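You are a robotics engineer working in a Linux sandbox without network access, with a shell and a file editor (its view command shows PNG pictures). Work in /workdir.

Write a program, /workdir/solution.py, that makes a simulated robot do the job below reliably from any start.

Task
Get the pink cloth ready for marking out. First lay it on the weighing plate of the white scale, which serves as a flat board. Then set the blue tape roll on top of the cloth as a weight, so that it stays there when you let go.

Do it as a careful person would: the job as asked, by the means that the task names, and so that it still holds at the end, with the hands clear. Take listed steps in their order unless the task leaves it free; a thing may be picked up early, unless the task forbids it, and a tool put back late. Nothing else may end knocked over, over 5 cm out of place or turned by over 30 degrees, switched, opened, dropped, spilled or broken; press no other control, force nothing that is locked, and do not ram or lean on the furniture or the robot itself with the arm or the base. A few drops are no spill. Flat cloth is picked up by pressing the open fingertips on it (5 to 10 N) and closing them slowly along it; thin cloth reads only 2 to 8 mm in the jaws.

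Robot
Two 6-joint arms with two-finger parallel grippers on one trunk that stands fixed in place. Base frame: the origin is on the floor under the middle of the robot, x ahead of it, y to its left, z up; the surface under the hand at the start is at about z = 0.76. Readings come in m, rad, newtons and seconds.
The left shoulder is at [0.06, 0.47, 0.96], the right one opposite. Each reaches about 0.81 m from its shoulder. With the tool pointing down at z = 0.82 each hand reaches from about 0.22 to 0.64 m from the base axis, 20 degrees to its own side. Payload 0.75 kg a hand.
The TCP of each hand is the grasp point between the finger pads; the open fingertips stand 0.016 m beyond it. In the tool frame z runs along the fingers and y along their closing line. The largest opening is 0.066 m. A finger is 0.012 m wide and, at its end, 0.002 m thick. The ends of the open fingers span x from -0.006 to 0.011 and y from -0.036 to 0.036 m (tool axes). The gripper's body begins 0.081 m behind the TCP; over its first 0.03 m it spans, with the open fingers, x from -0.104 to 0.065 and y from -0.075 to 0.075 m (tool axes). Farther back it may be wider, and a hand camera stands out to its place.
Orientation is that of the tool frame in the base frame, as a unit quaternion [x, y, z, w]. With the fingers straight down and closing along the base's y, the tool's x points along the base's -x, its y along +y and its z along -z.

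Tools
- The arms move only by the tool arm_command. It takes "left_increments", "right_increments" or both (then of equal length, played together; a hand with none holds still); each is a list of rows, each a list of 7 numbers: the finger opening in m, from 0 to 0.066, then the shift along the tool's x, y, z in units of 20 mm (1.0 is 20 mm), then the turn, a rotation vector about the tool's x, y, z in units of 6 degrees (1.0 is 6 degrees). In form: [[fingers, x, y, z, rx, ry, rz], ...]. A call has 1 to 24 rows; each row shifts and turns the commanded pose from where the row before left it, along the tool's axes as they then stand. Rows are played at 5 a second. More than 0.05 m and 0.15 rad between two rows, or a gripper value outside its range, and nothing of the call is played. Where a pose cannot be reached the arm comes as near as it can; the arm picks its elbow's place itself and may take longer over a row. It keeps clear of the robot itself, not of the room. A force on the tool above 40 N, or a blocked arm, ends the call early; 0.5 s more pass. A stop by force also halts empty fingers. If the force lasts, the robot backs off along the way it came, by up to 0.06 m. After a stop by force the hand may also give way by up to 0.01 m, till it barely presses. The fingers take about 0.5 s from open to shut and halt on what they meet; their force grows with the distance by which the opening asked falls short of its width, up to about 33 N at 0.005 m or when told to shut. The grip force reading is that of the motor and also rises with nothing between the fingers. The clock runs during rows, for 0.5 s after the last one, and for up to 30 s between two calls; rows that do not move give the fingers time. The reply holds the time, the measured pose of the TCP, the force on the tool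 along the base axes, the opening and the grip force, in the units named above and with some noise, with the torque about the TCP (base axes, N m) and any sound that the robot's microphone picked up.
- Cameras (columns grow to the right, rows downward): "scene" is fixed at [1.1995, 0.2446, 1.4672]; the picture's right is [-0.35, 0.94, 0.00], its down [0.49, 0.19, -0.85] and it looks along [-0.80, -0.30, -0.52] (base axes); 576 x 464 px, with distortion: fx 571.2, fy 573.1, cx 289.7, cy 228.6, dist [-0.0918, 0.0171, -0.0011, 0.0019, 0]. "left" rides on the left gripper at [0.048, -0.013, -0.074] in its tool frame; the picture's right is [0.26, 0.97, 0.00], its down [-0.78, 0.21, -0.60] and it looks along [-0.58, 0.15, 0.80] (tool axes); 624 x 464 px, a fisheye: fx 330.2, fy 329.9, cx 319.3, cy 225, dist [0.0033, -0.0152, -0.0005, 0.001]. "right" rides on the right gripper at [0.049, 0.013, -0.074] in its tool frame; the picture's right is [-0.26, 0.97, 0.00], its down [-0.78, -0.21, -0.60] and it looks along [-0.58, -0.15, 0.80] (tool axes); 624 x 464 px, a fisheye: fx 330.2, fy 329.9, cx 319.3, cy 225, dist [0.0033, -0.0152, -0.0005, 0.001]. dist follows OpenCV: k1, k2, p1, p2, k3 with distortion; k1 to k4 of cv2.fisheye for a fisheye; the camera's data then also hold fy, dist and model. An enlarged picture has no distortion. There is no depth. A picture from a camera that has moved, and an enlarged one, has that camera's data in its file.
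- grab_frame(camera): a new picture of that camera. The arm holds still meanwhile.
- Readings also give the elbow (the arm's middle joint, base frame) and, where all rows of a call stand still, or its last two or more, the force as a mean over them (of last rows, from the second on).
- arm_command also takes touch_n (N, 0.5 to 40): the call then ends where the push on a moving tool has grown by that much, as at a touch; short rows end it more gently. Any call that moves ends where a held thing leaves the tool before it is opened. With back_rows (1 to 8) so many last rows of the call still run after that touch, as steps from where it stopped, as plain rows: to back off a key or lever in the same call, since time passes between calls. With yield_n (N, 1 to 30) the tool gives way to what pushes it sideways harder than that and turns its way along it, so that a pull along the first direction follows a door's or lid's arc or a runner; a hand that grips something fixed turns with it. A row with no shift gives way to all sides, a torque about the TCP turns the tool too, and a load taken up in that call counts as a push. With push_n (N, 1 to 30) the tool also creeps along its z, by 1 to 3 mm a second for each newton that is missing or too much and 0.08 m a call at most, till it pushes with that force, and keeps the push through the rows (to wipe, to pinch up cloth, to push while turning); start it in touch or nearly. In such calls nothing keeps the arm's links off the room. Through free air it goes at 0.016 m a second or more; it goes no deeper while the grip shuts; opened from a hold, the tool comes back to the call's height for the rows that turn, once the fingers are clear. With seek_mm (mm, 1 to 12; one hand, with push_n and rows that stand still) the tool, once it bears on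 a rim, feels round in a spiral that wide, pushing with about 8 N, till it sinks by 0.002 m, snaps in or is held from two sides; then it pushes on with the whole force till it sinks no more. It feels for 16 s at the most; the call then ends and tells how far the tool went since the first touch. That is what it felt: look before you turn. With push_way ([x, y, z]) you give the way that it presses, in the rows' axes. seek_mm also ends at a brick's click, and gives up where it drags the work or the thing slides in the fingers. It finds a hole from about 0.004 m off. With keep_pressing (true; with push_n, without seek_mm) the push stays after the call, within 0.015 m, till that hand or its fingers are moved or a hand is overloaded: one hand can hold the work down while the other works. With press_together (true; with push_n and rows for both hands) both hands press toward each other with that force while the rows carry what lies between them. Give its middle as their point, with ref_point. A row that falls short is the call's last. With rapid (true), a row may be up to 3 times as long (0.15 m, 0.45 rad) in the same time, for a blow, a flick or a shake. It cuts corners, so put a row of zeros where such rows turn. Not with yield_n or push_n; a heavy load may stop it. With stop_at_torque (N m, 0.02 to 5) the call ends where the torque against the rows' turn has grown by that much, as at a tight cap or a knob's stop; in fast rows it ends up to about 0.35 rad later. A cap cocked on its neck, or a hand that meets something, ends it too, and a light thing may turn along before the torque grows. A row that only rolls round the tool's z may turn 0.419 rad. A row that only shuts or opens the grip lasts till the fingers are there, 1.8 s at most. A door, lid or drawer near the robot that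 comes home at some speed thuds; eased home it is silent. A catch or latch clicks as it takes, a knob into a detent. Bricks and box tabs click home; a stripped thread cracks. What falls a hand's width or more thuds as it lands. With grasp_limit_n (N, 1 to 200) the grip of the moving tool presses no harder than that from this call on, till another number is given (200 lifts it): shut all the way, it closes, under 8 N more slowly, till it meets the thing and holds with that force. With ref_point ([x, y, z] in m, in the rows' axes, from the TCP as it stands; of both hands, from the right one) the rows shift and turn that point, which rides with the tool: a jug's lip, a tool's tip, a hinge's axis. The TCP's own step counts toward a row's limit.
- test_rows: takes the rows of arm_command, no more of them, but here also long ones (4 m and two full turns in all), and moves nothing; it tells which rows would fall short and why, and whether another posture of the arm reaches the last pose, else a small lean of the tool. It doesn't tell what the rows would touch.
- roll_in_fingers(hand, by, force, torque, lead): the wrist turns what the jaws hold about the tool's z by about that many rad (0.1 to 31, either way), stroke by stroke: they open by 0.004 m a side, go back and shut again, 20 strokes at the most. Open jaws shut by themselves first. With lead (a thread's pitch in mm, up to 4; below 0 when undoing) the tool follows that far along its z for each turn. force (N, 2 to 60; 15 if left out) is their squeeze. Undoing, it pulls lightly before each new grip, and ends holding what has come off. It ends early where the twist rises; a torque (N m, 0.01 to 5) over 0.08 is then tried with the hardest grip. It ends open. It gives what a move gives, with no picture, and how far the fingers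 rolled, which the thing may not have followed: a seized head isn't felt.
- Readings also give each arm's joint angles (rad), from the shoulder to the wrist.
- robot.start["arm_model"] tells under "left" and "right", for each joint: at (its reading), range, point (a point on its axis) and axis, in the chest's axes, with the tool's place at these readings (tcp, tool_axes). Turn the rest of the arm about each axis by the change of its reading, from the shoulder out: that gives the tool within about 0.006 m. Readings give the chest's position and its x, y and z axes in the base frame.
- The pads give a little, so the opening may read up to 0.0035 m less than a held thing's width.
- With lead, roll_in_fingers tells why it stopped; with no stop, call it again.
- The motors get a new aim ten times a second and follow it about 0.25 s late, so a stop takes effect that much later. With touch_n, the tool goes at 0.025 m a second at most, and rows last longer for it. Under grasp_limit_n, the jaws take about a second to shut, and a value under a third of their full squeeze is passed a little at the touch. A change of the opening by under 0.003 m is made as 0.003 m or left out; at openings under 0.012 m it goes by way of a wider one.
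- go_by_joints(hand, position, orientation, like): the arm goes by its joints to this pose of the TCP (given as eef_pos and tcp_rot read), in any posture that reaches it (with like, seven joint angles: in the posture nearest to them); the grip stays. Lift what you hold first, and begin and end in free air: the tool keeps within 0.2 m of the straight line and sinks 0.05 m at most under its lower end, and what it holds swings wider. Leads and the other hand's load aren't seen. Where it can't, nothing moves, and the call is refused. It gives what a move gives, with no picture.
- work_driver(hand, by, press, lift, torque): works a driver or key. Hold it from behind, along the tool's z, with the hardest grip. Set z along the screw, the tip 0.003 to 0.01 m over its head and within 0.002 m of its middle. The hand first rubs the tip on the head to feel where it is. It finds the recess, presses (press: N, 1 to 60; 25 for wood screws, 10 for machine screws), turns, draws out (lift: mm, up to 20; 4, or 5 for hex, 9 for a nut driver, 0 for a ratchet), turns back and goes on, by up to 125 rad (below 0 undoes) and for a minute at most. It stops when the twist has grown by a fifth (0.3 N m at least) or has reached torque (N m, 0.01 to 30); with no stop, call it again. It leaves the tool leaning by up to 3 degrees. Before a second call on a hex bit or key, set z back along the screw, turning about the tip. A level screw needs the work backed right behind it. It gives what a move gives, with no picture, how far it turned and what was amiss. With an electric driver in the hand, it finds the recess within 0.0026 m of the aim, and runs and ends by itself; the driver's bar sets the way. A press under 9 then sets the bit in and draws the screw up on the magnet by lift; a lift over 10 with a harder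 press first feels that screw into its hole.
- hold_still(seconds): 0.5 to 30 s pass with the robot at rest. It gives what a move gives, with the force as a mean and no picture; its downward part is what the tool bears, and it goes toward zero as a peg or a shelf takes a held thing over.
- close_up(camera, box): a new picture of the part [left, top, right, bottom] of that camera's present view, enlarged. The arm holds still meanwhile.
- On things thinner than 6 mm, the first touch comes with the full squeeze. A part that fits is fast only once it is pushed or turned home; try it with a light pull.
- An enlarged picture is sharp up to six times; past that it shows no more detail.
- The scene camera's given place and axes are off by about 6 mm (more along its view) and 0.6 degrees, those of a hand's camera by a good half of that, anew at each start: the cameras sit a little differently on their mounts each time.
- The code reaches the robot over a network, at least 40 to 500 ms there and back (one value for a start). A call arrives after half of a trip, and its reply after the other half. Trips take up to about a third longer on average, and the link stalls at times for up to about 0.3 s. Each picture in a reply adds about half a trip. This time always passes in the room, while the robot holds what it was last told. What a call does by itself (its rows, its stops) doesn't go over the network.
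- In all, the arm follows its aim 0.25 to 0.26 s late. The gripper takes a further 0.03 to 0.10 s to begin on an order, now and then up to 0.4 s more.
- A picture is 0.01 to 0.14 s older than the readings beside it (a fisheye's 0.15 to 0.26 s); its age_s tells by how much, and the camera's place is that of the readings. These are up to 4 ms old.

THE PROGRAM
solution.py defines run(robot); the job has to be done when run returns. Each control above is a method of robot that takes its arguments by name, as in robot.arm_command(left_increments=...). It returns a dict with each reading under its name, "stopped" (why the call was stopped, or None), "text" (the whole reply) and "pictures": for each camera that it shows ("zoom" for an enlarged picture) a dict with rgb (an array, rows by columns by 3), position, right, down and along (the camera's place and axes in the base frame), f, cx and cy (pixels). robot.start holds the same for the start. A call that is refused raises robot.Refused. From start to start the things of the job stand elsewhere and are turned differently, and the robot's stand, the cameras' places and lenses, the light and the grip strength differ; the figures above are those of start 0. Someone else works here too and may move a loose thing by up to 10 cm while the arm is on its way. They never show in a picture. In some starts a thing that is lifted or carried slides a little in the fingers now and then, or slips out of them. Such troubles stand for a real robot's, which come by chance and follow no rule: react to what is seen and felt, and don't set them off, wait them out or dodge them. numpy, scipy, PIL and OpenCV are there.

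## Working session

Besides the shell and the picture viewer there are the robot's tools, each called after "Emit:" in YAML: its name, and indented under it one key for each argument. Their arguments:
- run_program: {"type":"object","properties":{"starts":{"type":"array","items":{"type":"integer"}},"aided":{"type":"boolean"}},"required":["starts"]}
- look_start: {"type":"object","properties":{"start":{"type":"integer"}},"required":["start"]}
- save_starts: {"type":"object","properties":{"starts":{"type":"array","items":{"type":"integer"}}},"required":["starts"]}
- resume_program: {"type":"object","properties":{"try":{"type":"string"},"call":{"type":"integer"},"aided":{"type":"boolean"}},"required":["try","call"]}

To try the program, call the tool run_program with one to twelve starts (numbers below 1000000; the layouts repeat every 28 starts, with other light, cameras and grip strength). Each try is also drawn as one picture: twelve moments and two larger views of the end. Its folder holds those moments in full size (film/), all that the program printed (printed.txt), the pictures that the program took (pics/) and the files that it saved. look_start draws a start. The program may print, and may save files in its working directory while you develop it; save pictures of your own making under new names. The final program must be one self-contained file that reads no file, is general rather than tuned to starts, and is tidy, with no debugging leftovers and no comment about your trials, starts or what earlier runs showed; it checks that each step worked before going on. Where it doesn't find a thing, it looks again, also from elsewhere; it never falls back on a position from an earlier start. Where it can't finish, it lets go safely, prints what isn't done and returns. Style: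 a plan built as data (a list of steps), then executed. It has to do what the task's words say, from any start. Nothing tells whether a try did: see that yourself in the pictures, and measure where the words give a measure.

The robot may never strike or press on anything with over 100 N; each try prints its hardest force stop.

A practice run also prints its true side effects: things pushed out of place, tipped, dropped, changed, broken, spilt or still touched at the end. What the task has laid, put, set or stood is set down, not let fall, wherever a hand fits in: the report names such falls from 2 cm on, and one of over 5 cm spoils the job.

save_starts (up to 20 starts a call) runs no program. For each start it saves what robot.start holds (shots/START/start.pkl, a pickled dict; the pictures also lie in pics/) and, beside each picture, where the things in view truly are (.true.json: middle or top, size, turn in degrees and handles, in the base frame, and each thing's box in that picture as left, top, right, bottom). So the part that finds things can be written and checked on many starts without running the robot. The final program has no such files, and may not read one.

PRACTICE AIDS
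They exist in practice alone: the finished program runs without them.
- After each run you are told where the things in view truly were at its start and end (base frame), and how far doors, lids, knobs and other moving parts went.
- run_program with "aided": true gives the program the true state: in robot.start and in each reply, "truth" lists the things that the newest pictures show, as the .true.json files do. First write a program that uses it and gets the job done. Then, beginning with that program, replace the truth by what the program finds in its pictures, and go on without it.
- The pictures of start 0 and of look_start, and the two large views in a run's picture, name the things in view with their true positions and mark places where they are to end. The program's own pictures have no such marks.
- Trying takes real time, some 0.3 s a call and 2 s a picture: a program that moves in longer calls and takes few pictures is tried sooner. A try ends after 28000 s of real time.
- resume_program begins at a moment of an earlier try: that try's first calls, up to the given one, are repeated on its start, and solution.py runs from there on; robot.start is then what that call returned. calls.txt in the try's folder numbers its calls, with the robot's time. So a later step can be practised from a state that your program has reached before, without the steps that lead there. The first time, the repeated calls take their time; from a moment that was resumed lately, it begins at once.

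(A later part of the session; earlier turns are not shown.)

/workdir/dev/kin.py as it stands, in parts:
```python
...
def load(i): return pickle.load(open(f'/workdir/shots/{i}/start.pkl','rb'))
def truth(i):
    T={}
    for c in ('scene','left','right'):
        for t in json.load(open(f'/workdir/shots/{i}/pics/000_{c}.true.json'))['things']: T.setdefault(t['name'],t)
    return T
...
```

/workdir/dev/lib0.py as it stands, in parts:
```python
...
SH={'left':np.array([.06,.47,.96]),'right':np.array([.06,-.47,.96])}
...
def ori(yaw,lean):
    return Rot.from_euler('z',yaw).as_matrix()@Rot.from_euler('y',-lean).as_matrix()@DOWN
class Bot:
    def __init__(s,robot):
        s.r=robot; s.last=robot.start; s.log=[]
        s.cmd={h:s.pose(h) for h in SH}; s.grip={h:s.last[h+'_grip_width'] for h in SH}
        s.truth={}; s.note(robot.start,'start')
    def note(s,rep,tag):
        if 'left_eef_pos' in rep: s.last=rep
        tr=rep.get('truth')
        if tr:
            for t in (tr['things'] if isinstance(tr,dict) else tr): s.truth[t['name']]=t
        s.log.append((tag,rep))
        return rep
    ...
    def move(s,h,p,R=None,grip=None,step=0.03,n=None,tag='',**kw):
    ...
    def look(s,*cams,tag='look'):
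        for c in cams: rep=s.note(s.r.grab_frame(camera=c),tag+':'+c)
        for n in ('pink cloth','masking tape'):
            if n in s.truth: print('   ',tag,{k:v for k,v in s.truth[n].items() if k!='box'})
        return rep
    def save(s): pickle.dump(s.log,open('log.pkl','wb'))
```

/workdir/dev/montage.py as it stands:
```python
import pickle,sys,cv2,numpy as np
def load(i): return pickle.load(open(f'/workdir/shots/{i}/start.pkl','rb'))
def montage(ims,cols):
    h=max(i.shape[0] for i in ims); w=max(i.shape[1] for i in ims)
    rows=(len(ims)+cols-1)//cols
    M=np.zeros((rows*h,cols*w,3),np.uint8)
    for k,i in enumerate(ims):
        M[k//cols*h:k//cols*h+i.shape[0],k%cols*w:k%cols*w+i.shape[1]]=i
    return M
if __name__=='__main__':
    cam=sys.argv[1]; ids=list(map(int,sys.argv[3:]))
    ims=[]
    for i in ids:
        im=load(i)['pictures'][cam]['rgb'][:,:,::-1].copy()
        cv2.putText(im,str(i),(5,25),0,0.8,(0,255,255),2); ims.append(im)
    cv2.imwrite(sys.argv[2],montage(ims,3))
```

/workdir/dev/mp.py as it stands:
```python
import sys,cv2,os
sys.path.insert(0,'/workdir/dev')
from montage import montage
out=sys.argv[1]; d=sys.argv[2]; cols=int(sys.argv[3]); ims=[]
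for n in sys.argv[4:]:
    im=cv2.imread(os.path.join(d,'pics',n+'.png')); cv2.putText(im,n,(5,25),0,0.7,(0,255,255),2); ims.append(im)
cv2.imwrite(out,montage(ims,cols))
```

View /workdir/viz/a.png

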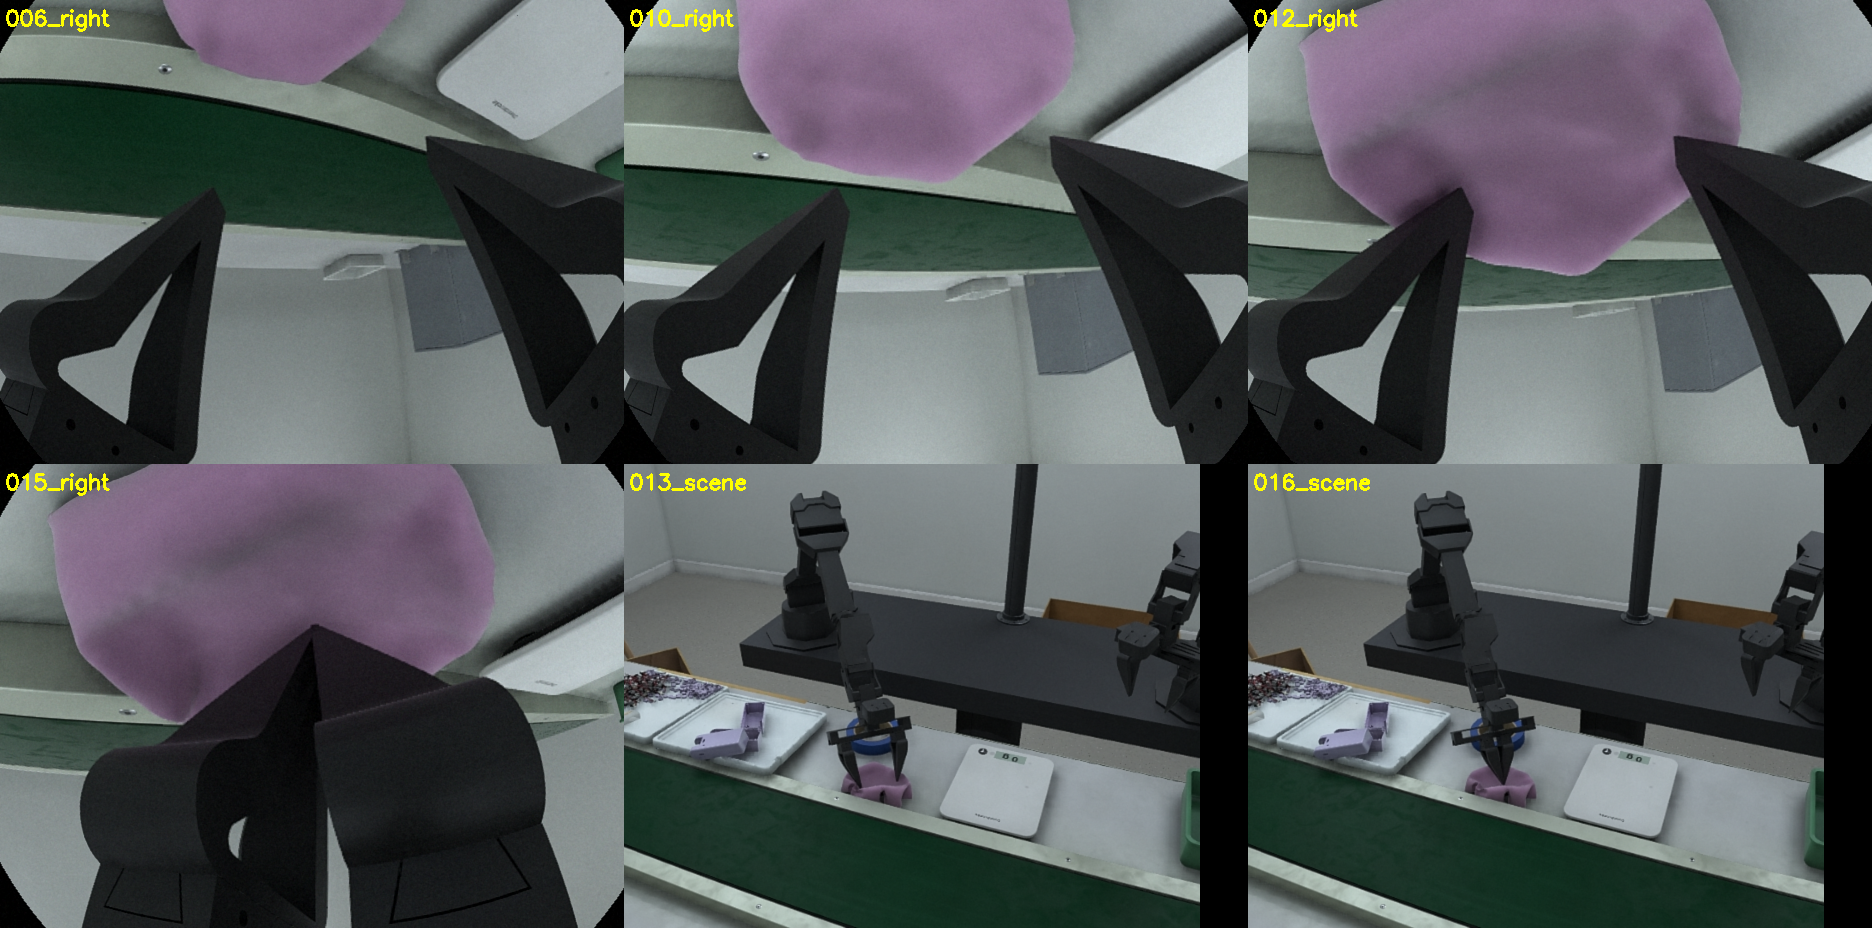

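```bash
cd /workdir; cat > dev/cam.py <<'E'
import numpy as np, cv2, pickle
from scipy.spatial.transform import Rotation as Rot
np.set_printoptions(precision=4,suppress=True,linewidth=200)
def axes(p):
    A=np.array([p['right'],p['down'],p['along']],float).T
    u,_,vt=np.linalg.svd(A); return u@vt
def project(p,X,pos=None,A=None):
    A=axes(p) if A is None else A; pos=np.array(p['position']) if pos is None else pos
    q=(np.asarray(X,float)-pos)@A
    d=p.get('dist'); fy=p.get('fy',p['f'])
    if p.get('model')=='fisheye':
        r=np.hypot(q[...,0],q[...,1]); t=np.arctan2(r,q[...,2])
        td=t*(1+d[0]*t**2+d[1]*t**4+d[2]*t**6+d[3]*t**8)
        x,y=q[...,0]*td/np.maximum(r,1e-9),q[...,1]*td/np.maximum(r,1e-9)
    else:
        x,y=q[...,0]/q[...,2],q[...,1]/q[...,2]
        if d is not None:
            r2=x*x+y*y; k=1+d[0]*r2+d[1]*r2**2+d[4]*r2**3
            x,y=x*k+2*d[2]*x*y+d[3]*(r2+2*x*x),y*k+d[2]*(r2+2*y*y)+2*d[3]*x*y
    return np.stack([p['f']*x+p['cx'],fy*y+p['cy']],-1)
def rrect(c,hx,hy,r,z,n=10):
    P=[]
    for k,(sx,sy) in enumerate([(1,1),(-1,1),(-1,-1),(1,-1)]):
        a=np.linspace(0,np.pi/2,n)+k*np.pi/2
        P+=list(np.c_[c[0]+sx*(hx-r)+r*np.cos(a),c[1]+sy*(hy-r)+r*np.sin(a),np.full(n,z)])
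    P=np.array(P+[P[0]]); Q=[]
    for a,b in zip(P[:-1],P[1:]):
        m=max(1,int(np.linalg.norm(b-a)/0.004)); Q+=[a+(b-a)*i/m for i in range(m)]
    return np.array(Q)
def circ(c,r,z,n=60):
    a=np.linspace(0,2*np.pi,n,endpoint=False); return np.c_[c[0]+r*np.cos(a),c[1]+r*np.sin(a),np.full(n,z)]
def draw(im,uv,col,s=1):
    for u in uv:
        if np.all(np.abs(u)<3000): cv2.circle(im,(int(round((u[0]+.5)*s-.5)),int(round((u[1]+.5)*s-.5))),1,col,-1)
def overlay(p,T,s=1):
    im=cv2.resize(p['rgb'][:,:,::-1].copy(),None,fx=s,fy=s,interpolation=cv2.INTER_CUBIC)
    if 'kitchen scale' in T:
        draw(im,project(p,rrect(T['kitchen scale']['centre'],.11,.085,.018,.778)),(0,0,255),s)
        draw(im,project(p,rrect(T['kitchen scale pan']['top'],.073,.07,.001,.778)),(0,255,0),s)
    if 'kitchen scale tare button' in T: draw(im,project(p,circ(T['kitchen scale tare button']['centre'],.008,.781,12)),(0,255,255),s)
    if 'masking tape' in T:
        t=T['masking tape']['centre']
        draw(im,project(p,circ(t,.056,t[2]+.0125)),(0,0,255),s); draw(im,project(p,circ(t,.038,t[2]+.0125)),(0,0,255),s)
    if 'pink cloth' in T: draw(im,project(p,np.array(T['pink cloth']['corners']+[T['pink cloth']['centre']])),(0,255,255),s)
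    return im
E
cat > dev/t1.py <<'E'
import sys; sys.path.insert(0,'/workdir/dev')
from cam import *; from montage import montage; from kin import truth
log=pickle.load(open('/workdir/runs/003_start0/log.pkl','rb')); T=truth(0)
ims=[]
for i,(tag,r) in enumerate(log):
    for c,p in r.get('pictures',{}).items():
        if i in (0,5,7,21,25,32): ims.append(overlay(p,T)); print(i,c)
cv2.imwrite('/workdir/viz/a.png',montage(ims,3))
E
python3 dev/t1.py
```

```text
0 scene
0 right
0 left
5 right
7 left
21 right
25 right
32 right
```

View /workdir/viz/a.png

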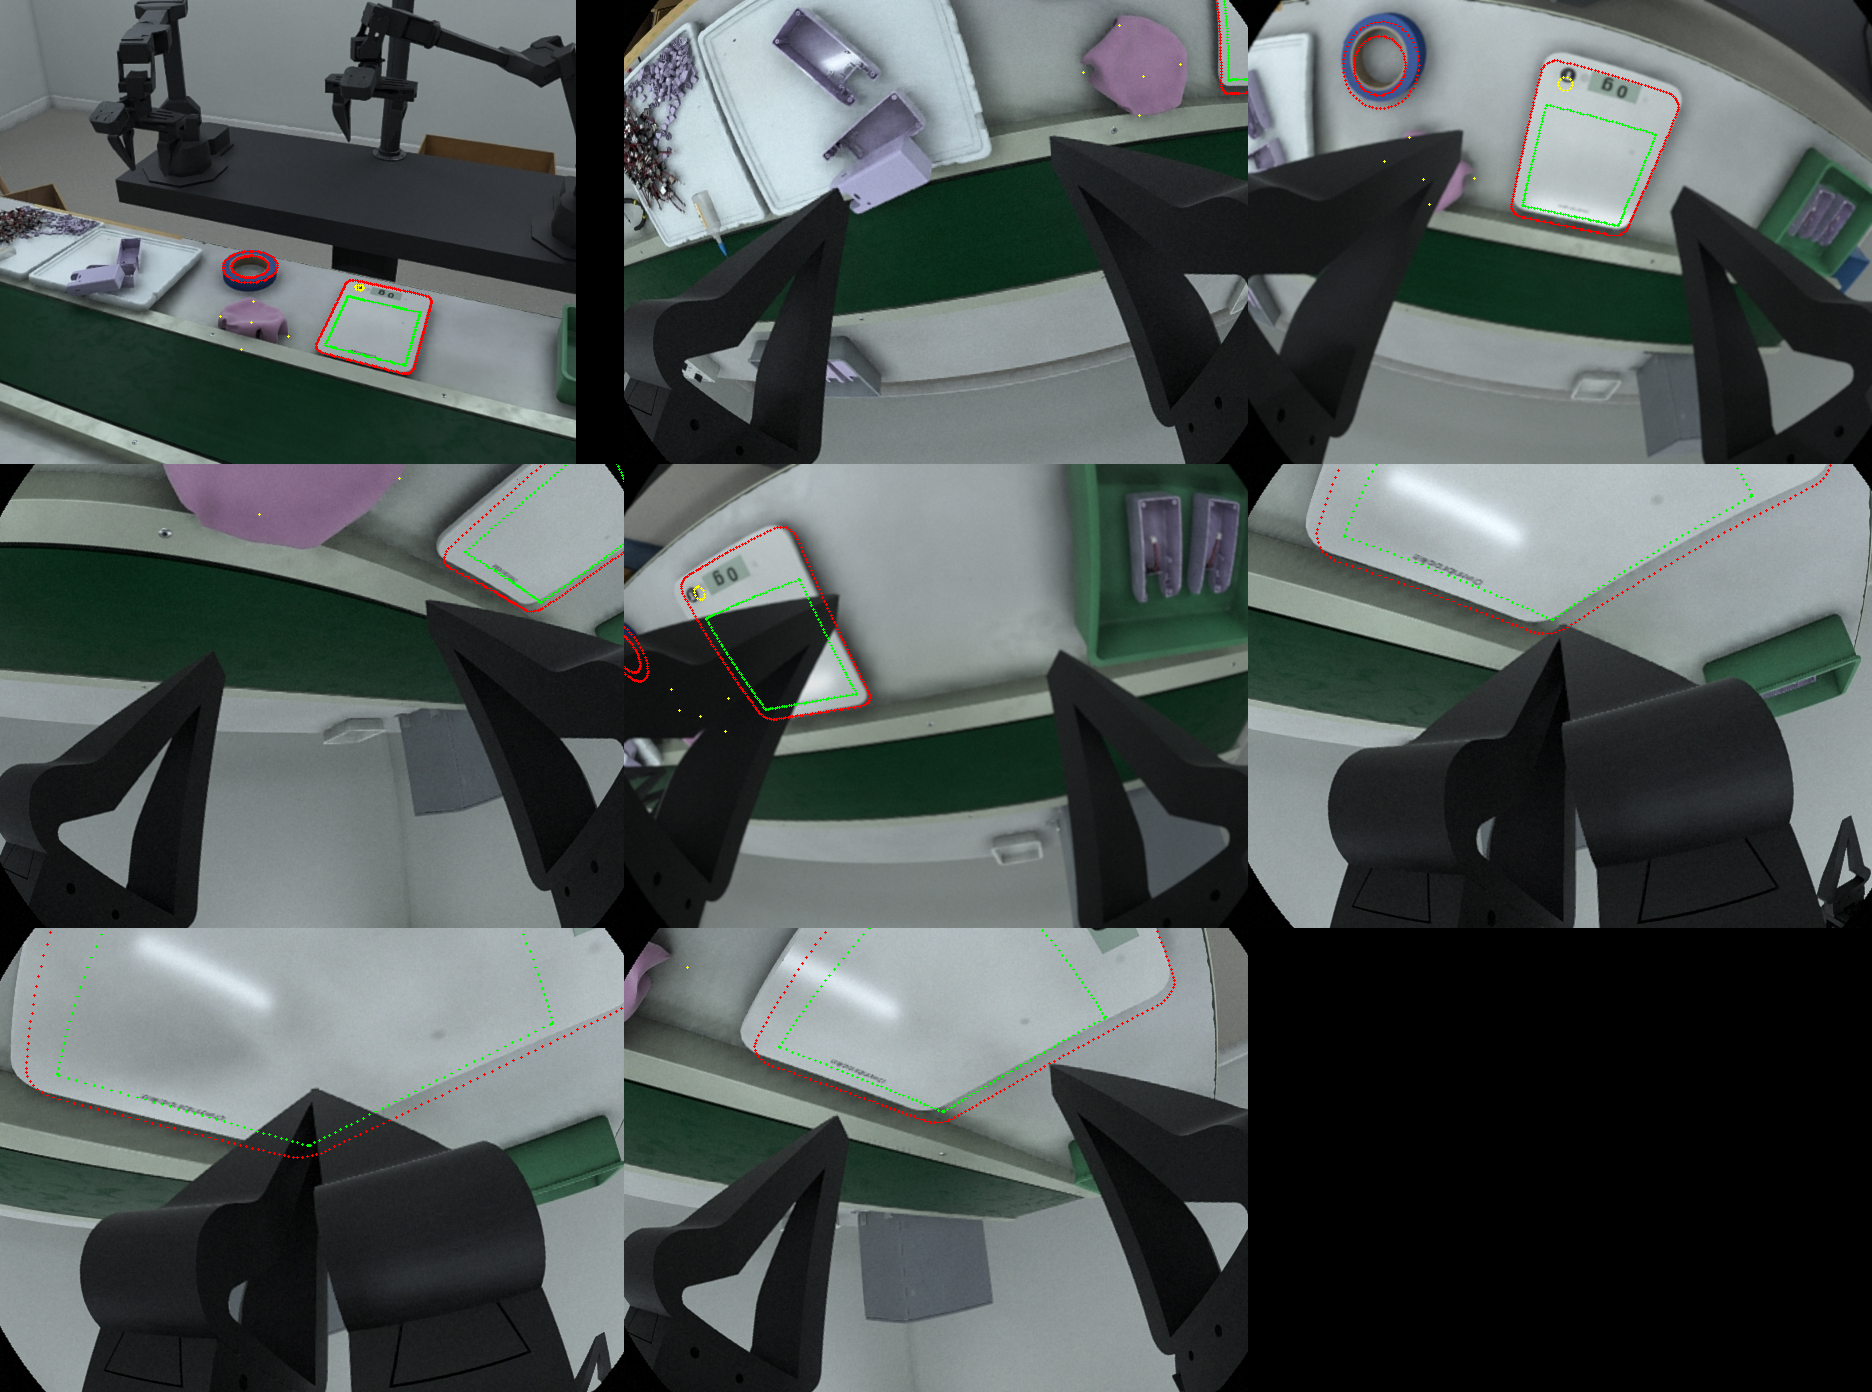

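```bash
cd /workdir; cat > dev/e2.py <<'E'
def run(robot):
    b=Bot(robot)
    c=np.array(b.truth['pink cloth']['centre']); pan=np.array(b.truth['kitchen scale pan']['top'])
    h='right'
    def az(p): return np.arctan2(p[1]-SH[h][1],p[0]-SH[h][0])
    rep=b.move('left',[0.33,0.27,0.98],ori(-1.2,0.0),tag='park')
    lean=np.radians(35)
    R=ori(az(c),lean)
    g=np.array([c[0],c[1],0.0])-0.016*R[:,2]*[1,1,0]
    b.move(h,g+[0,0,0.88],R,tag='above')
    b.move(h,g+[0,0,0.80],R,step=0.015,tag='down')
    for z in (0.79,0.78,0.775,0.77,0.765,0.76):
        b.move(h,g+[0,0,z],R,step=0.005,tag='down')
    b.look('right','scene','left')
    for w in (0.05,0.035,0.02):
        b.move(h,b.cmd[h][0],grip=w,n=1,tag='shut')
    b.move(h,b.cmd[h][0],grip=0.0,n=2,tag='shut')
    b.look('right','scene')
    b.move(h,g+[0,0,0.87],R,step=0.01,tag='up')
    b.look('right','scene','left')
    R2=ori(az(pan),lean)
    g=np.array([pan[0],pan[1],0.0])-0.016*R2[:,2]*[1,1,0]
    b.move(h,g+[0,0,0.86],R2,step=0.02,tag='over')
    b.look('right','scene','left')
    b.move(h,g+[0,0,0.80],R2,step=0.01,tag='lower')
    b.look('right','scene','left')
    b.move(h,b.cmd[h][0],grip=0.066,n=4,tag='open')
    b.look('right','scene')
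    b.move(h,b.cmd[h][0]-R2[:,2]*0.12,R2,step=0.015,tag='back')
    b.look('right','scene','left')
    b.save()
E
sed -i "s/if k!='box'})/if k not in ('box','size','name')})/; s/for n in ('pink cloth','masking tape'):/for n in s.watch:/; s/s.truth={}; s.note/s.watch=['pink cloth']; s.truth={}; s.note/" dev/lib0.py
cat dev/lib0.py dev/e2.py > solution.py
```

```text
(no output)
```

Emit:
run_program:
  starts: [0]
  aided: true

```text
start 0: the program ran to its end; ended at 34 s after 37 calls; force stops 0; side effects: none; picture: runs/004_start0/film.png
truly, at the start (base frame, m): pink cloth middle [0.481, -0.101, 0.778], its own corners [[0.476, -0.095, 0.761], [0.501, -0.119, 0.761], [0.494, -0.095, 0.761], [0.465, -0.088, 0.761]], 31% lying open; kitchen scale pan top [0.418, 0.112, 0.778], turned -90.0 degrees; masking tape middle [0.329, -0.172, 0.772], turned -19.0 degrees; fan shell middle [0.529, -0.403, 0.824], turned -71.0 degrees; fan shell middle [0.492, -0.398, 0.809], turned -67.0 degrees; fan shell middle [0.401, -0.414, 0.797], turned 31.0 degrees; foam tray middle [0.425, -0.425, 0.785], turned -88.0 degrees; kitchen scale tare button middle [0.314, 0.057, 0.779], slid to -0.0 (shut 0.0, open 0.002); kitchen scale middle [0.4, 0.112, 0.769], turned -90.0 degrees; small button middle [0.345, -0.582, 0.782], turned 15.0 degrees; small button middle [0.353, -0.588, 0.782], turned 32.0 degrees; small button middle [0.325, -0.584, 0.787], turned 100.0 degrees; small button middle [0.342, -0.593, 0.789], turned -38.0 degrees; small button middle [0.327, -0.582, 0.783], turned 53.0 degrees; small button middle [0.336, -0.585, 0.781], turned -62.0 degrees; small button middle [0.304, -0.578, 0.785], turned -121.0 degrees
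truly, at the end (base frame, m): pink cloth middle [0.42, 0.098, 0.789], its own corners [[0.412, 0.094, 0.783], [0.408, 0.096, 0.779], [0.483, 0.153, 0.78], [0.418, 0.106, 0.779]], 40% lying open; kitchen scale pan top [0.418, 0.112, 0.778], turned -90.0 degrees; masking tape middle [0.329, -0.172, 0.772], turned -19.0 degrees; kitchen scale tare button middle [0.314, 0.057, 0.779], slid to -0.0 (shut 0.0, open 0.002); kitchen scale middle [0.4, 0.112, 0.769], turned -90.0 degrees; socket lead middle [0.388, 0.506, 0.783], turned to -80.0 degrees (shut 0.0, open 105.0); wired fan shell middle [0.39, 0.51, 0.777], turned 4.0 degrees; charging socket middle [0.413, 0.512, 0.77], turned 4.0 degrees; passed tote middle [0.385, 0.54, 0.79], turned -92.0 degrees; wired fan shell middle [0.39, 0.585, 0.777], turned -2.0 degrees
truly, parts that move: kitchen scale tare button slides from 0 (shut) to 2 (open) mm: -0 at the start, -0 to -0 on the way, -0 at the end; socket lead turns from 0 (shut) to 105 (open) degrees: -80 at the start, -80 to -80 on the way, -80 at the end; socket lead turns from 0 (shut) to 105 (open) degrees: -80 at the start, -80 to -80 on the way, -80 at the end; socket lead turns from 0 (shut) to 105 (open) degrees: -80 at the start, -80 to -80 on the way, -80 at the end
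 0.76], [0.499, -0.045, 0.763], [0.425, -0.116, 0.774], [0.483, -0.155, 0.767]], 'top_z': 0.807, 'own_corners': [[0.481, -0.092, 0.775], [0.482, -0.09, 0.761], [0.488, -0.084, 0.764], [0.476, -0.095, 0.764]], 'lies_open': 0.2}
up         t=22.8 right p=[ 0.4718 -0.1194  0.8356] err=[ -2.2985 -12.351  -34.4   ] rerr=[-2.7491  2.5536 -0.7648] F=[7.6, 2.7, -20.8] w=0.0048 ff=20.8 stop=None pics=[]
    look {'centre': [0.474, -0.115, 0.814], 'corners': [[0.535, -0.098, 0.76], [0.493, -0.072, 0.814], [0.419, -0.141, 0.834], [0.45, -0.169, 0.805]], 'top_z': 0.845, 'own_corners': [[0.475, -0.109, 0.833], [0.474, -0.11, 0.818], [0.48, -0.103, 0.82], [0.468, -0.114, 0.823]], 'lies_open': 0.17}
over       t=26.3 right p=[0.4157 0.1006 0.861 ] err=[ 2.5083 -3.5832  1.    ] rerr=[-0.6943 -0.3932 -0.4448] F=[-14.1, -23.3, -0.6] w=0.0036 ff=33.1 stop=None pics=[]
    look {'centre': [0.417, 0.11, 0.83], 'corners': [[0.479, 0.13, 0.783], [0.418, 0.171, 0.811], [0.372, 0.067, 0.85], [0.408, 0.053, 0.816]], 'top_z': 0.869, 'own_corners': [[0.416, 0.115, 0.855], [0.414, 0.113, 0.84], [0.465, 0.142, 0.78], [0.412, 0.108, 0.847]], 'lies_open': 0.19}
lower      t=28.6 right p=[0.4165 0.1037 0.8068] err=[ 3.3083 -0.4832  6.8   ] rerr=[-0.1911 -0.6917 -0.2197] F=[3.2, 5.4, 5.3] w=0.0036 ff=32.6 stop=None pics=[]
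    look {'centre': [0.421, 0.114, 0.792], 'corners': [[0.497, 0.152, 0.786], [0.417, 0.179, 0.781], [0.369, 0.072, 0.8], [0.427, 0.053, 0.785]], 'top_z': 0.817, 'own_corners': [[0.416, 0.116, 0.8], [0.414, 0.114, 0.785], [0.478, 0.154, 0.779], [0.412, 0.11, 0.791]], 'lies_open': 0.24}
open       t=31.3 right p=[0.4167 0.1036 0.8052] err=[ 3.5083 -0.5832  5.2   ] rerr=[ 0.0543 -0.765  -0.4671] F=[8.0, 13.3, 0.8] w=0.066 ff=0.0 stop=None pics=[]
    look {'centre': [0.428, 0.109, 0.791], 'corners': [[0.507, 0.15, 0.789], [0.422, 0.185, 0.786], [0.376, 0.061, 0.8], [0.433, 0.033, 0.783]], 'top_z': 0.815, 'own_corners': [[0.423, 0.107, 0.79], [0.418, 0.111, 0.779], [0.481, 0.153, 0.779], [0.419, 0.105, 0.787]], 'lies_open': 0.34}
back       t=33.8 right p=[0.3794 0.0442 0.8808] err=[  2.2702  -1.3574 -17.4982] rerr=[-1.4361  0.3581  0.1002] F=[11.8, 16.6, -4.7] w=0.066 ff=0.0 stop=None pics=[]
    look {'centre': [0.42, 0.098, 0.789], 'corners': [[0.5, 0.125, 0.785], [0.42, 0.179, 0.794], [0.361, 0.06, 0.792], [0.412, 0.014, 0.786]], 'top_z': 0.808, 'own_corners': [[0.412, 0.094, 0.783], [0.408, 0.096, 0.779], [0.483, 0.153, 0.78], [0.418, 0.106, 0.779]], 'lies_open': 0.4}
```

```bash
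cd /workdir; grep -v "look {" runs/004_start0/printed.txt | cut -c1-200 | head -14; ls runs/004_start0/pics/*.png | xargs -n1 basename | tr '\n' ' '; python3 dev/mp.py viz/a.png runs/004_start0 3 $(ls runs/004_start0/pics/*.png | xargs -n1 basename | sed 's/.png//' | grep -v 000 | grep -v scene | head -12)
```

```text
park       t=2.9 left p=[0.3305 0.2691 0.9764] err=[ 0.5 -0.9 -3.6] rerr=[ 0.1991  0.6969 -0.0555] F=[11.3, -9.3, 3.1] w=0.066 ff=0.0 stop=None pics=[]
above      t=5.3 right p=[ 0.475  -0.1104  0.8837] err=[ 0.9015 -3.351   3.7   ] rerr=[-0.3584  0.1212 -0.5897] F=[-7.3, -5.8, 2.7] w=0.066 ff=0.1 stop=None pics=[]
down       t=7.1 right p=[ 0.4778 -0.1043  0.8065] err=[3.7015 2.749  6.5   ] rerr=[ 0.2012 -0.5162  0.0296] F=[3.9, 3.0, 5.0] w=0.066 ff=0.1 stop=None pics=[]
down       t=8.3 right p=[ 0.4774 -0.1049  0.7977] err=[3.3015 2.149  7.7   ] rerr=[ 0.2073 -0.6303  0.1197] F=[3.7, 2.5, 6.3] w=0.066 ff=0.0 stop=None pics=[]
down       t=9.5 right p=[ 0.4764 -0.1057  0.7858] err=[2.3015 1.349  5.8   ] rerr=[ 0.0798 -0.2913  0.1176] F=[-1.1, 0.6, 4.7] w=0.066 ff=0.1 stop=None pics=[]
down       t=10.5 right p=[ 0.4766 -0.1058  0.7811] err=[2.5015 1.249  6.1   ] rerr=[ 0.092  -0.3238  0.1562] F=[0.0, -0.6, 6.0] w=0.066 ff=0.1 stop=None pics=[]
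down       t=11.5 right p=[ 0.4767 -0.1057  0.7774] err=[2.6015 1.349  7.4   ] rerr=[ 0.1627 -0.4141  0.0417] F=[-1.5, -1.9, 6.1] w=0.066 ff=0.0 stop=None pics=[]
down       t=12.5 right p=[ 0.478  -0.1049  0.7769] err=[ 3.9015  2.149  11.9   ] rerr=[ 0.618  -0.7097 -0.2492] F=[-6.3, -5.7, 10.9] w=0.066 ff=0.0 stop=None pics=[]
down       t=13.5 right p=[ 0.4792 -0.1036  0.7765] err=[ 5.1015  3.449  16.5   ] rerr=[ 1.1936 -1.1135 -0.3791] F=[-8.2, -6.1, 14.0] w=0.066 ff=0.1 stop=None pics=[]
shut       t=15.7 right p=[ 0.4814 -0.1034  0.7766] err=[ 7.3015  3.649  16.6   ] rerr=[ 1.2204 -1.6085 -0.6586] F=[-4.5, -3.6, 11.1] w=0.0496 ff=0.0 stop=None pics=[]
shut       t=17.1 right p=[ 0.4813 -0.103   0.7765] err=[ 7.2015  4.049  16.5   ] rerr=[ 1.103  -1.6885 -0.2107] F=[-2.1, -1.6, 12.3] w=0.0348 ff=0.0 stop=None pics=[]
shut       t=18.3 right p=[ 0.481  -0.1028  0.7765] err=[ 6.9015  4.249  16.5   ] rerr=[ 1.1017 -1.5713  0.0383] F=[-4.3, -1.5, 11.5] w=0.0194 ff=0.1 stop=None pics=[]
shut       t=19.7 right p=[ 0.4808 -0.1024  0.7764] err=[ 6.7015  4.649  16.4   ] rerr=[ 1.1017 -1.5713  0.0383] F=[-8.2, -6.3, 11.5] w=0.0048 ff=20.7 stop=None pics=[]
up         t=22.8 right p=[ 0.4718 -0.1194  0.8356] err=[ -2.2985 -12.351  -34.4   ] rerr=[-2.7491  2.5536 -0.7648] F=[7.6, 2.7, -20.8] w=0.0048 ff=20.8 stop=None pics=[]
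000_left.png 000_right.png 000_scene.png 012_right.png 013_scene.png 014_left.png 020_right.png 021_scene.png 023_right.png 024_scene.png 025_left.png 027_right.png 028_scene.png 029_left.png 031_right.png 032_scene.png 033_left.png 035_right.png 036_scene.png 038_right.png 039_scene.png 040_left.png 
```

View /workdir/viz/a.png

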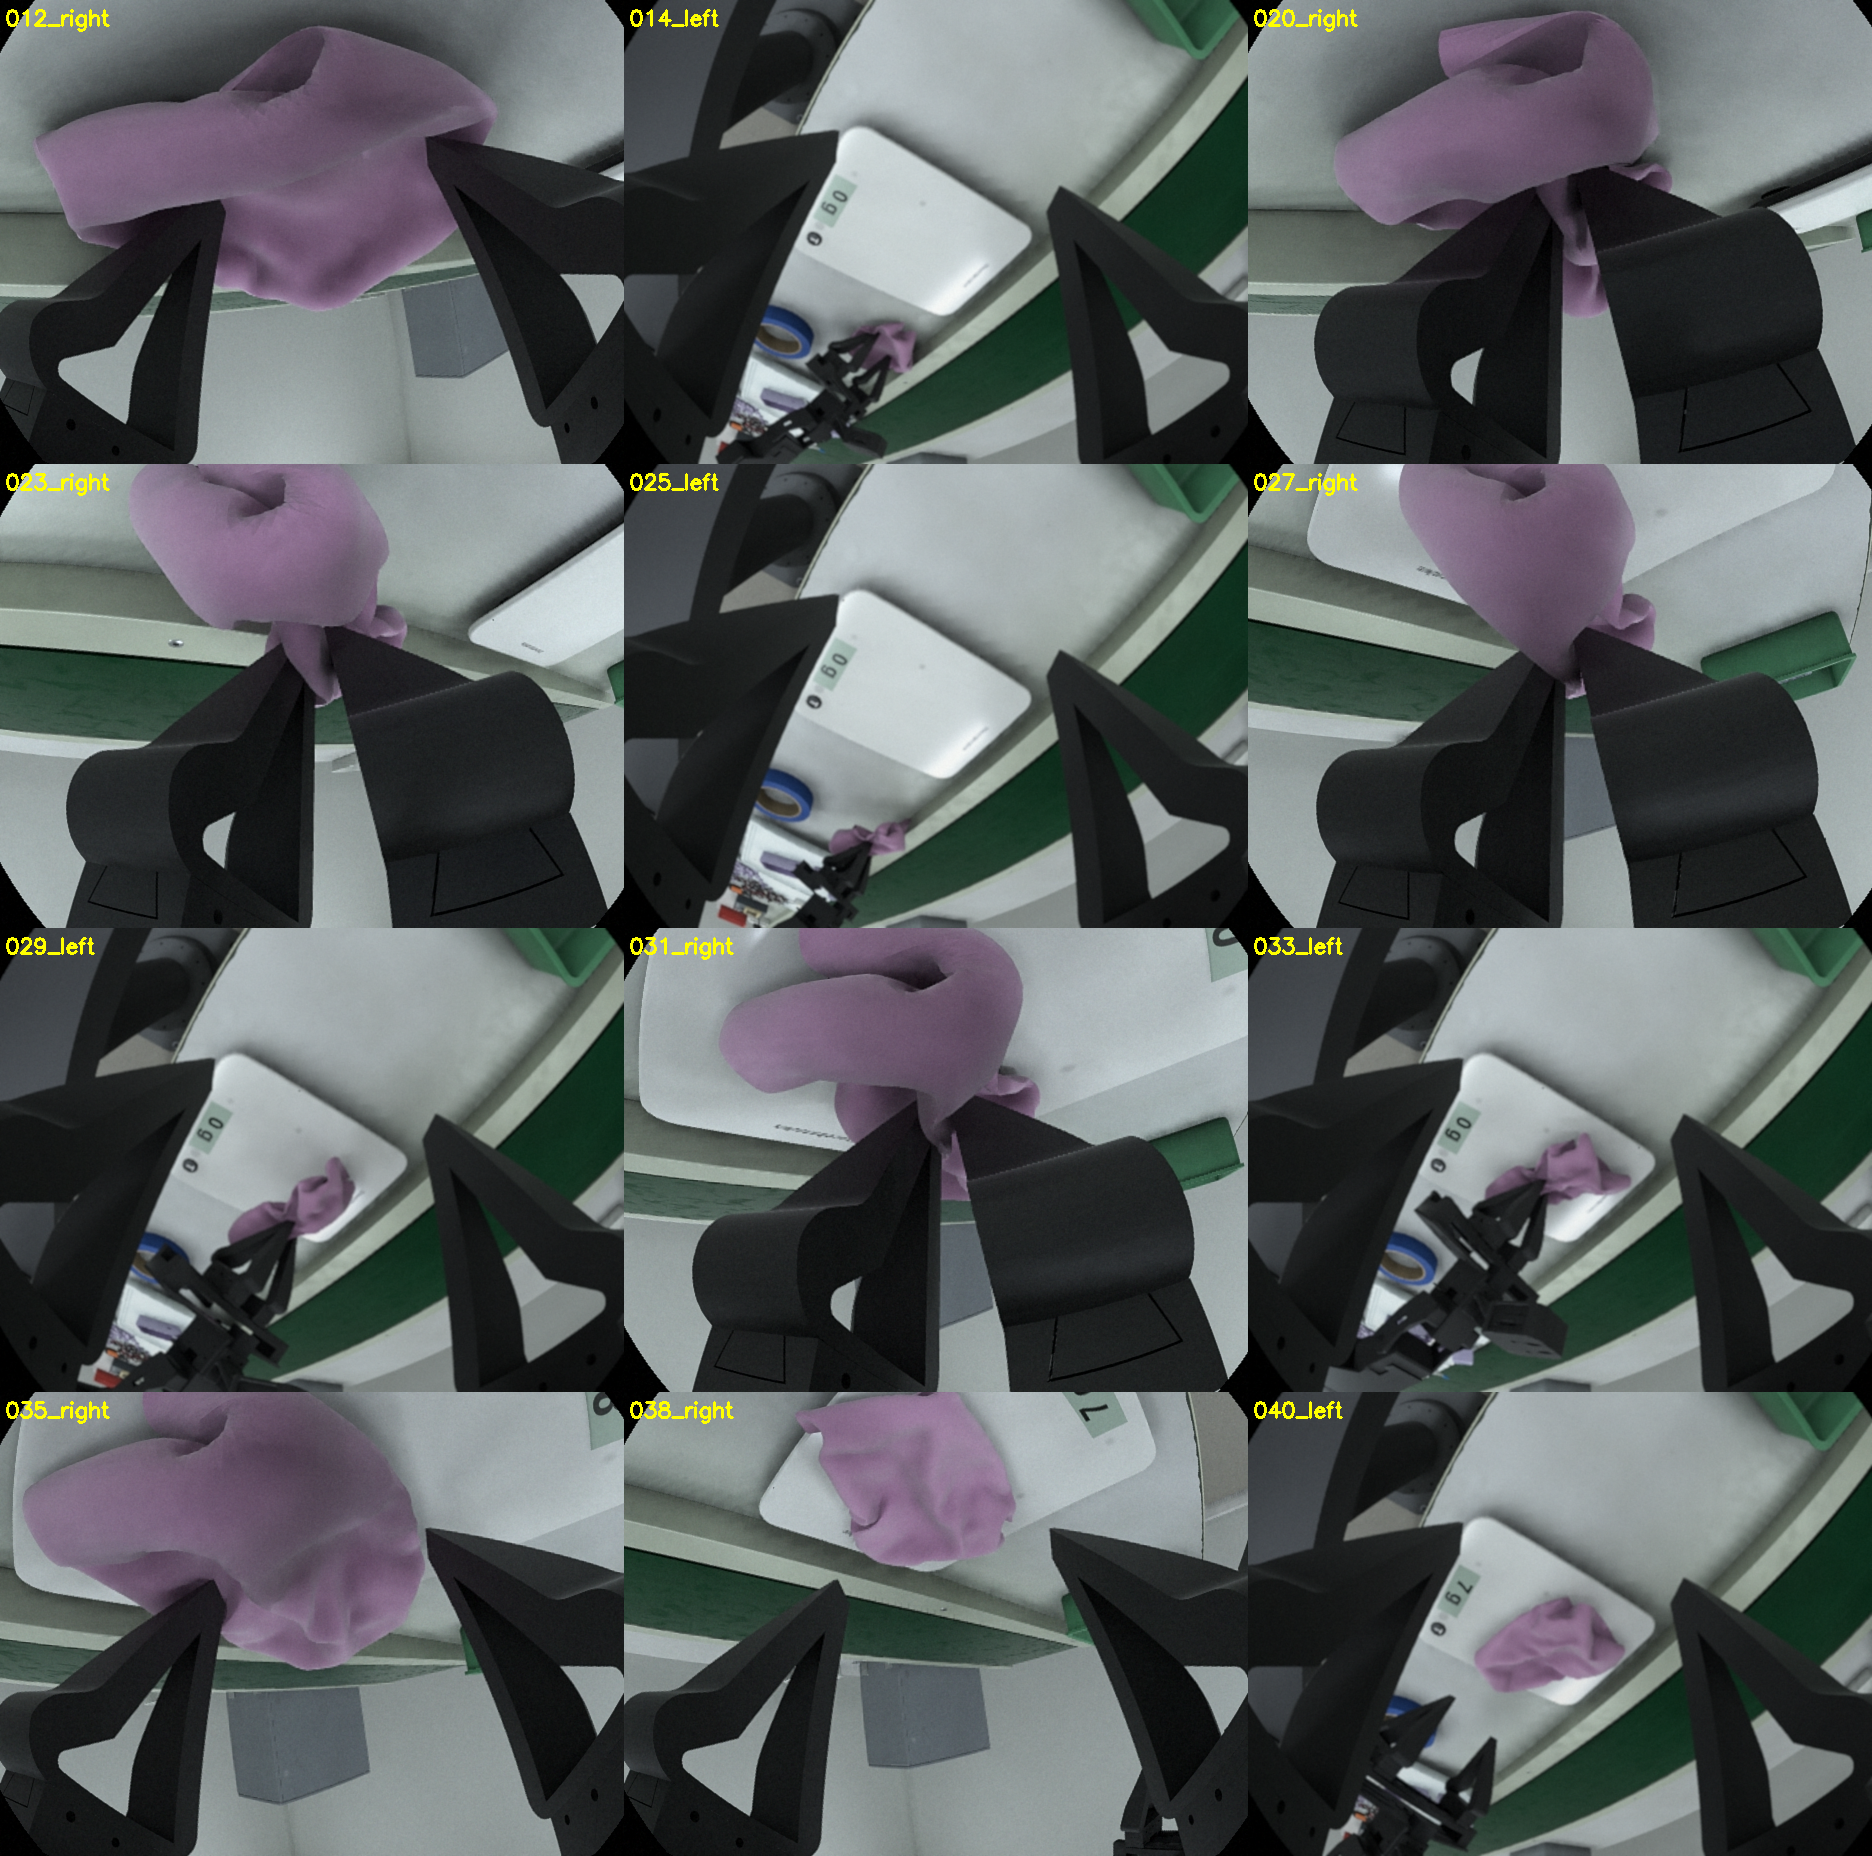

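View /workdir/runs/004_start0/film.png

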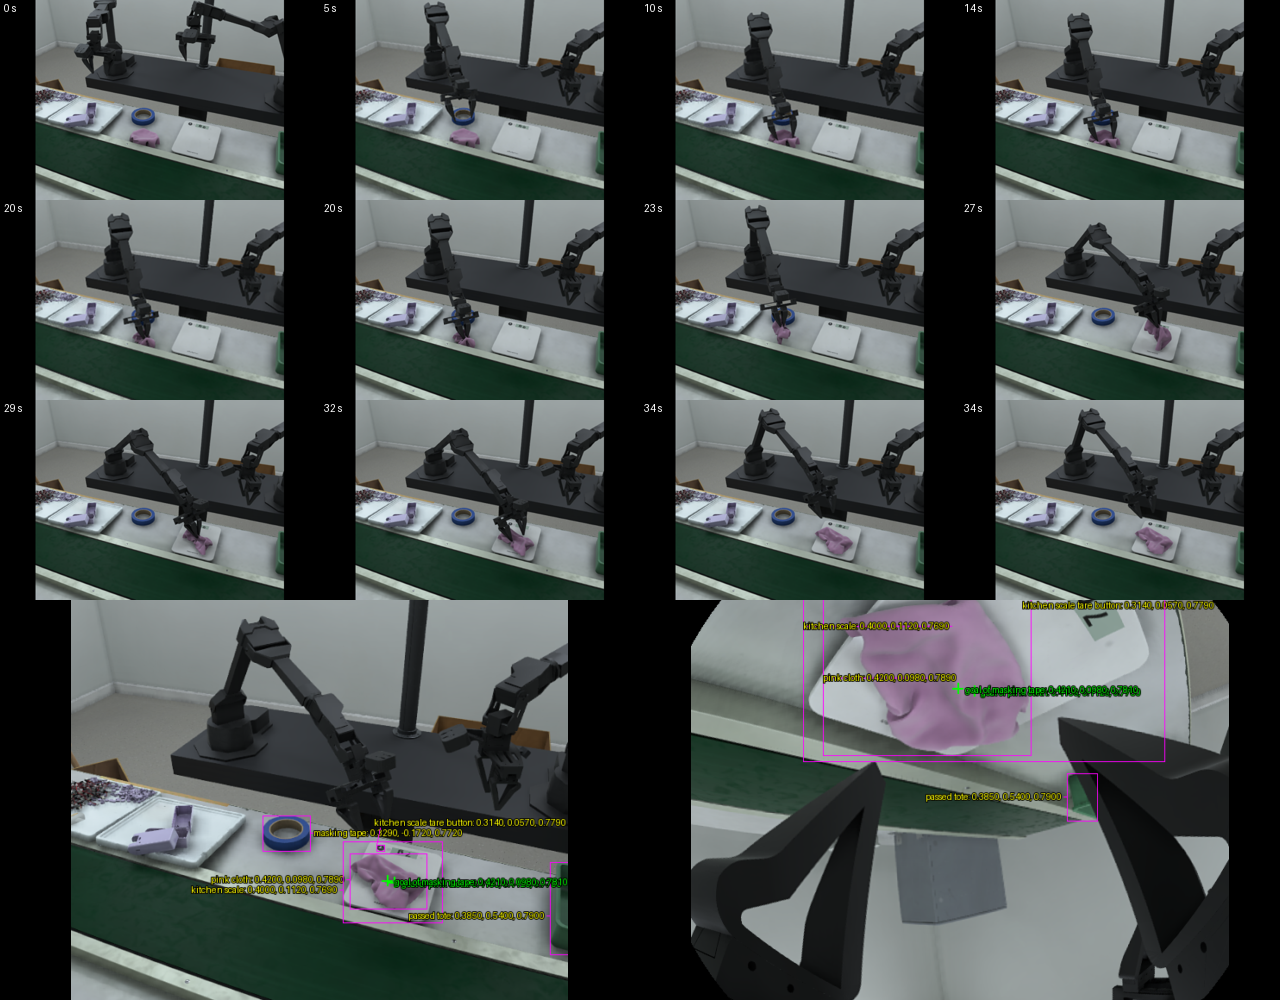

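```bash
cd /workdir; cat > dev/e3.py <<'E'
def run(robot):
    b=Bot(robot)
    c=np.array(b.truth['pink cloth']['centre']); pan=np.array(b.truth['kitchen scale pan']['top'])
    h='right'
    def az(p): return np.arctan2(p[1]-SH[h][1],p[0]-SH[h][0])
    rep=b.move('left',[0.45,0.12,0.87],ori(-1.3,0.3),tag='park')
    b.look('left')
    b.note(robot.close_up(camera='left',box=[200,100,420,300]),'zoom')
    lean=np.radians(35)
    R=ori(az(c),lean)
    g=np.array([c[0],c[1],0.0])-0.016*R[:,2]*[1,1,0]
    b.move(h,g+[0,0,0.88],R,tag='above')
    b.move(h,g+[0,0,0.80],R,step=0.015,tag='down')
    b.move(h,g+[0,0,0.763],R,step=0.005,tag='down')
    for w in (0.05,0.035,0.02):
        b.move(h,b.cmd[h][0],grip=w,n=1,tag='shut')
    b.move(h,b.cmd[h][0],grip=0.0,n=2,tag='shut')
    b.look('left')
    for z in (0.80,0.82,0.835,0.85,0.865,0.88,0.90):
        b.move(h,g+[0,0,z],R,step=0.01,tag='up')
        b.look('left')
        if z in (0.835,0.865): b.note(robot.close_up(camera='left',box=[200,100,420,300]),'zoom')
    b.save()
E
cat dev/lib0.py dev/e3.py > solution.py
```

```text
(no output)
```

Emit:
run_program:
  starts: [0]
  aided: true

```text
start 0: the program ran to its end; ended at 26 s after 27 calls; force stops 1, the hardest at 40 N; side effects: pink cloth is still touched; picture: runs/005_start0/film.png
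truly, at the start (base frame, m): pink cloth middle [0.481, -0.101, 0.778], its own corners [[0.476, -0.095, 0.761], [0.501, -0.119, 0.761], [0.494, -0.095, 0.761], [0.465, -0.088, 0.761]], 31% lying open; kitchen scale pan top [0.418, 0.112, 0.778], turned -90.0 degrees; masking tape middle [0.329, -0.172, 0.772], turned -19.0 degrees; fan shell middle [0.529, -0.403, 0.824], turned -71.0 degrees; fan shell middle [0.492, -0.398, 0.809], turned -67.0 degrees; fan shell middle [0.401, -0.414, 0.797], turned 31.0 degrees; foam tray middle [0.425, -0.425, 0.785], turned -88.0 degrees; kitchen scale tare button middle [0.314, 0.057, 0.779], slid to -0.0 (shut 0.0, open 0.002); kitchen scale middle [0.4, 0.112, 0.769], turned -90.0 degrees; small button middle [0.345, -0.582, 0.782], turned 15.0 degrees; small button middle [0.353, -0.588, 0.782], turned 32.0 degrees; small button middle [0.325, -0.584, 0.787], turned 100.0 degrees; small button middle [0.342, -0.593, 0.789], turned -38.0 degrees; small button middle [0.327, -0.582, 0.783], turned 53.0 degrees; small button middle [0.336, -0.585, 0.781], turned -62.0 degrees; small button middle [0.304, -0.578, 0.785], turned -121.0 degrees
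truly, at the end (base frame, m): pink cloth middle [0.478, -0.123, 0.817], its own corners [[0.477, -0.118, 0.835], [0.476, -0.118, 0.819], [0.483, -0.113, 0.825], [0.47, -0.123, 0.825]], 18% lying open; kitchen scale pan top [0.418, 0.112, 0.778], turned -90.0 degrees; masking tape middle [0.329, -0.172, 0.772], turned -19.0 degrees; kitchen scale middle [0.4, 0.112, 0.769], turned -90.0 degrees; kitchen scale tare button middle [0.314, 0.057, 0.779], slid to -0.0 (shut 0.0, open 0.002); fan shell middle [0.492, -0.398, 0.809], turned -67.0 degrees; fan shell middle [0.529, -0.403, 0.824], turned -71.0 degrees; fan shell middle [0.401, -0.414, 0.797], turned 31.0 degrees; foam tray middle [0.425, -0.425, 0.785], turned -88.0 degrees; passed tote middle [0.385, 0.54, 0.79], turned -92.0 degrees
truly, parts that move: kitchen scale tare button slides from 0 (shut) to 2 (open) mm: -0 at the start, -0 to -0 on the way, -0 at the end

up         t=20.1 right p=[ 0.4727 -0.112   0.816 ] err=[ -1.3985  -4.951  -19.    ] rerr=[-1.5386  1.2326  0.2189] F=[7.2, 4.5, -10.3] w=0.0042 ff=32.7 stop=None pics=[]
    look {'centre': [0.477, -0.109, 0.801], 'corners': [[0.535, -0.098, 0.76], [0.486, -0.053, 0.787], [0.423, -0.137, 0.821], [0.465, -0.169, 0.784]], 'top_z': 0.832, 'own_corners': [[0.474, -0.102, 0.815], [0.473, -0.102, 0.799], [0.48, -0.096, 0.806], [0.468, -0.107, 0.805]], 'lies_open': 0.2}
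up         t=21.4 right p=[ 0.4721 -0.116   0.8248] err=[ -1.9985  -8.951  -25.2   ] rerr=[-2.0483  1.852  -0.1252] F=[6.4, 3.0, -15.0] w=0.0044 ff=32.6 stop=None pics=[]
    look {'centre': [0.476, -0.113, 0.808], 'corners': [[0.535, -0.098, 0.76], [0.485, -0.057, 0.796], [0.422, -0.14, 0.83], [0.461, -0.173, 0.792]], 'top_z': 0.841, 'own_corners': [[0.473, -0.106, 0.824], [0.473, -0.106, 0.808], [0.479, -0.1, 0.815], [0.467, -0.111, 0.813]], 'lies_open': 0.19}
up         t=22.6 right p=[ 0.4719 -0.1192  0.832 ] err=[ -2.1985 -12.151  -33.    ] rerr=[-2.7309  2.5229 -0.387 ] F=[6.9, 1.5, -20.4] w=0.0044 ff=32.7 stop=None pics=[]
    look {'centre': [0.476, -0.116, 0.814], 'corners': [[0.535, -0.098, 0.76], [0.484, -0.06, 0.803], [0.422, -0.142, 0.838], [0.458, -0.177, 0.799]], 'top_z': 0.848, 'own_corners': [[0.473, -0.109, 0.831], [0.473, -0.109, 0.815], [0.479, -0.104, 0.821], [0.467, -0.114, 0.82]], 'lies_open': 0.19}
up         t=23.9 right p=[ 0.4724 -0.1217  0.8365] err=[ -1.6985 -14.651  -43.5   ] rerr=[-3.5551  3.2585 -0.6691] F=[12.3, 4.6, -27.1] w=0.0044 ff=33.3 stop=None pics=[]
    look {'centre': [0.476, -0.118, 0.817], 'corners': [[0.535, -0.098, 0.76], [0.483, -0.063, 0.807], [0.422, -0.144, 0.844], [0.457, -0.179, 0.803]], 'top_z': 0.854, 'own_corners': [[0.474, -0.112, 0.836], [0.473, -0.112, 0.819], [0.48, -0.107, 0.826], [0.468, -0.117, 0.825]], 'lies_open': 0.19}
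up         t=25.4 right p=[ 0.4749 -0.1271  0.8371] err=[  0.8015 -20.051  -62.9   ] rerr=[-4.6415  4.1666 -1.1325] F=[9.3, 4.8, -3.2] w=0.0044 ff=32.8 stop=stopped in row 3 (right hand): the force on the tool passed its limit at 40 N (the readings are from after the stop); the commanded pose is now the measured one pics=[]
    look {'centre': [0.478, -0.123, 0.817], 'corners': [[0.535, -0.098, 0.76], [0.485, -0.069, 0.806], [0.425, -0.15, 0.845], [0.46, -0.185, 0.805]], 'top_z': 0.855, 'own_corners': [[0.477, -0.118, 0.835], [0.476, -0.118, 0.819], [0.483, -0.112, 0.825], [0.47, -0.123, 0.825]], 'lies_open': 0.18}
```

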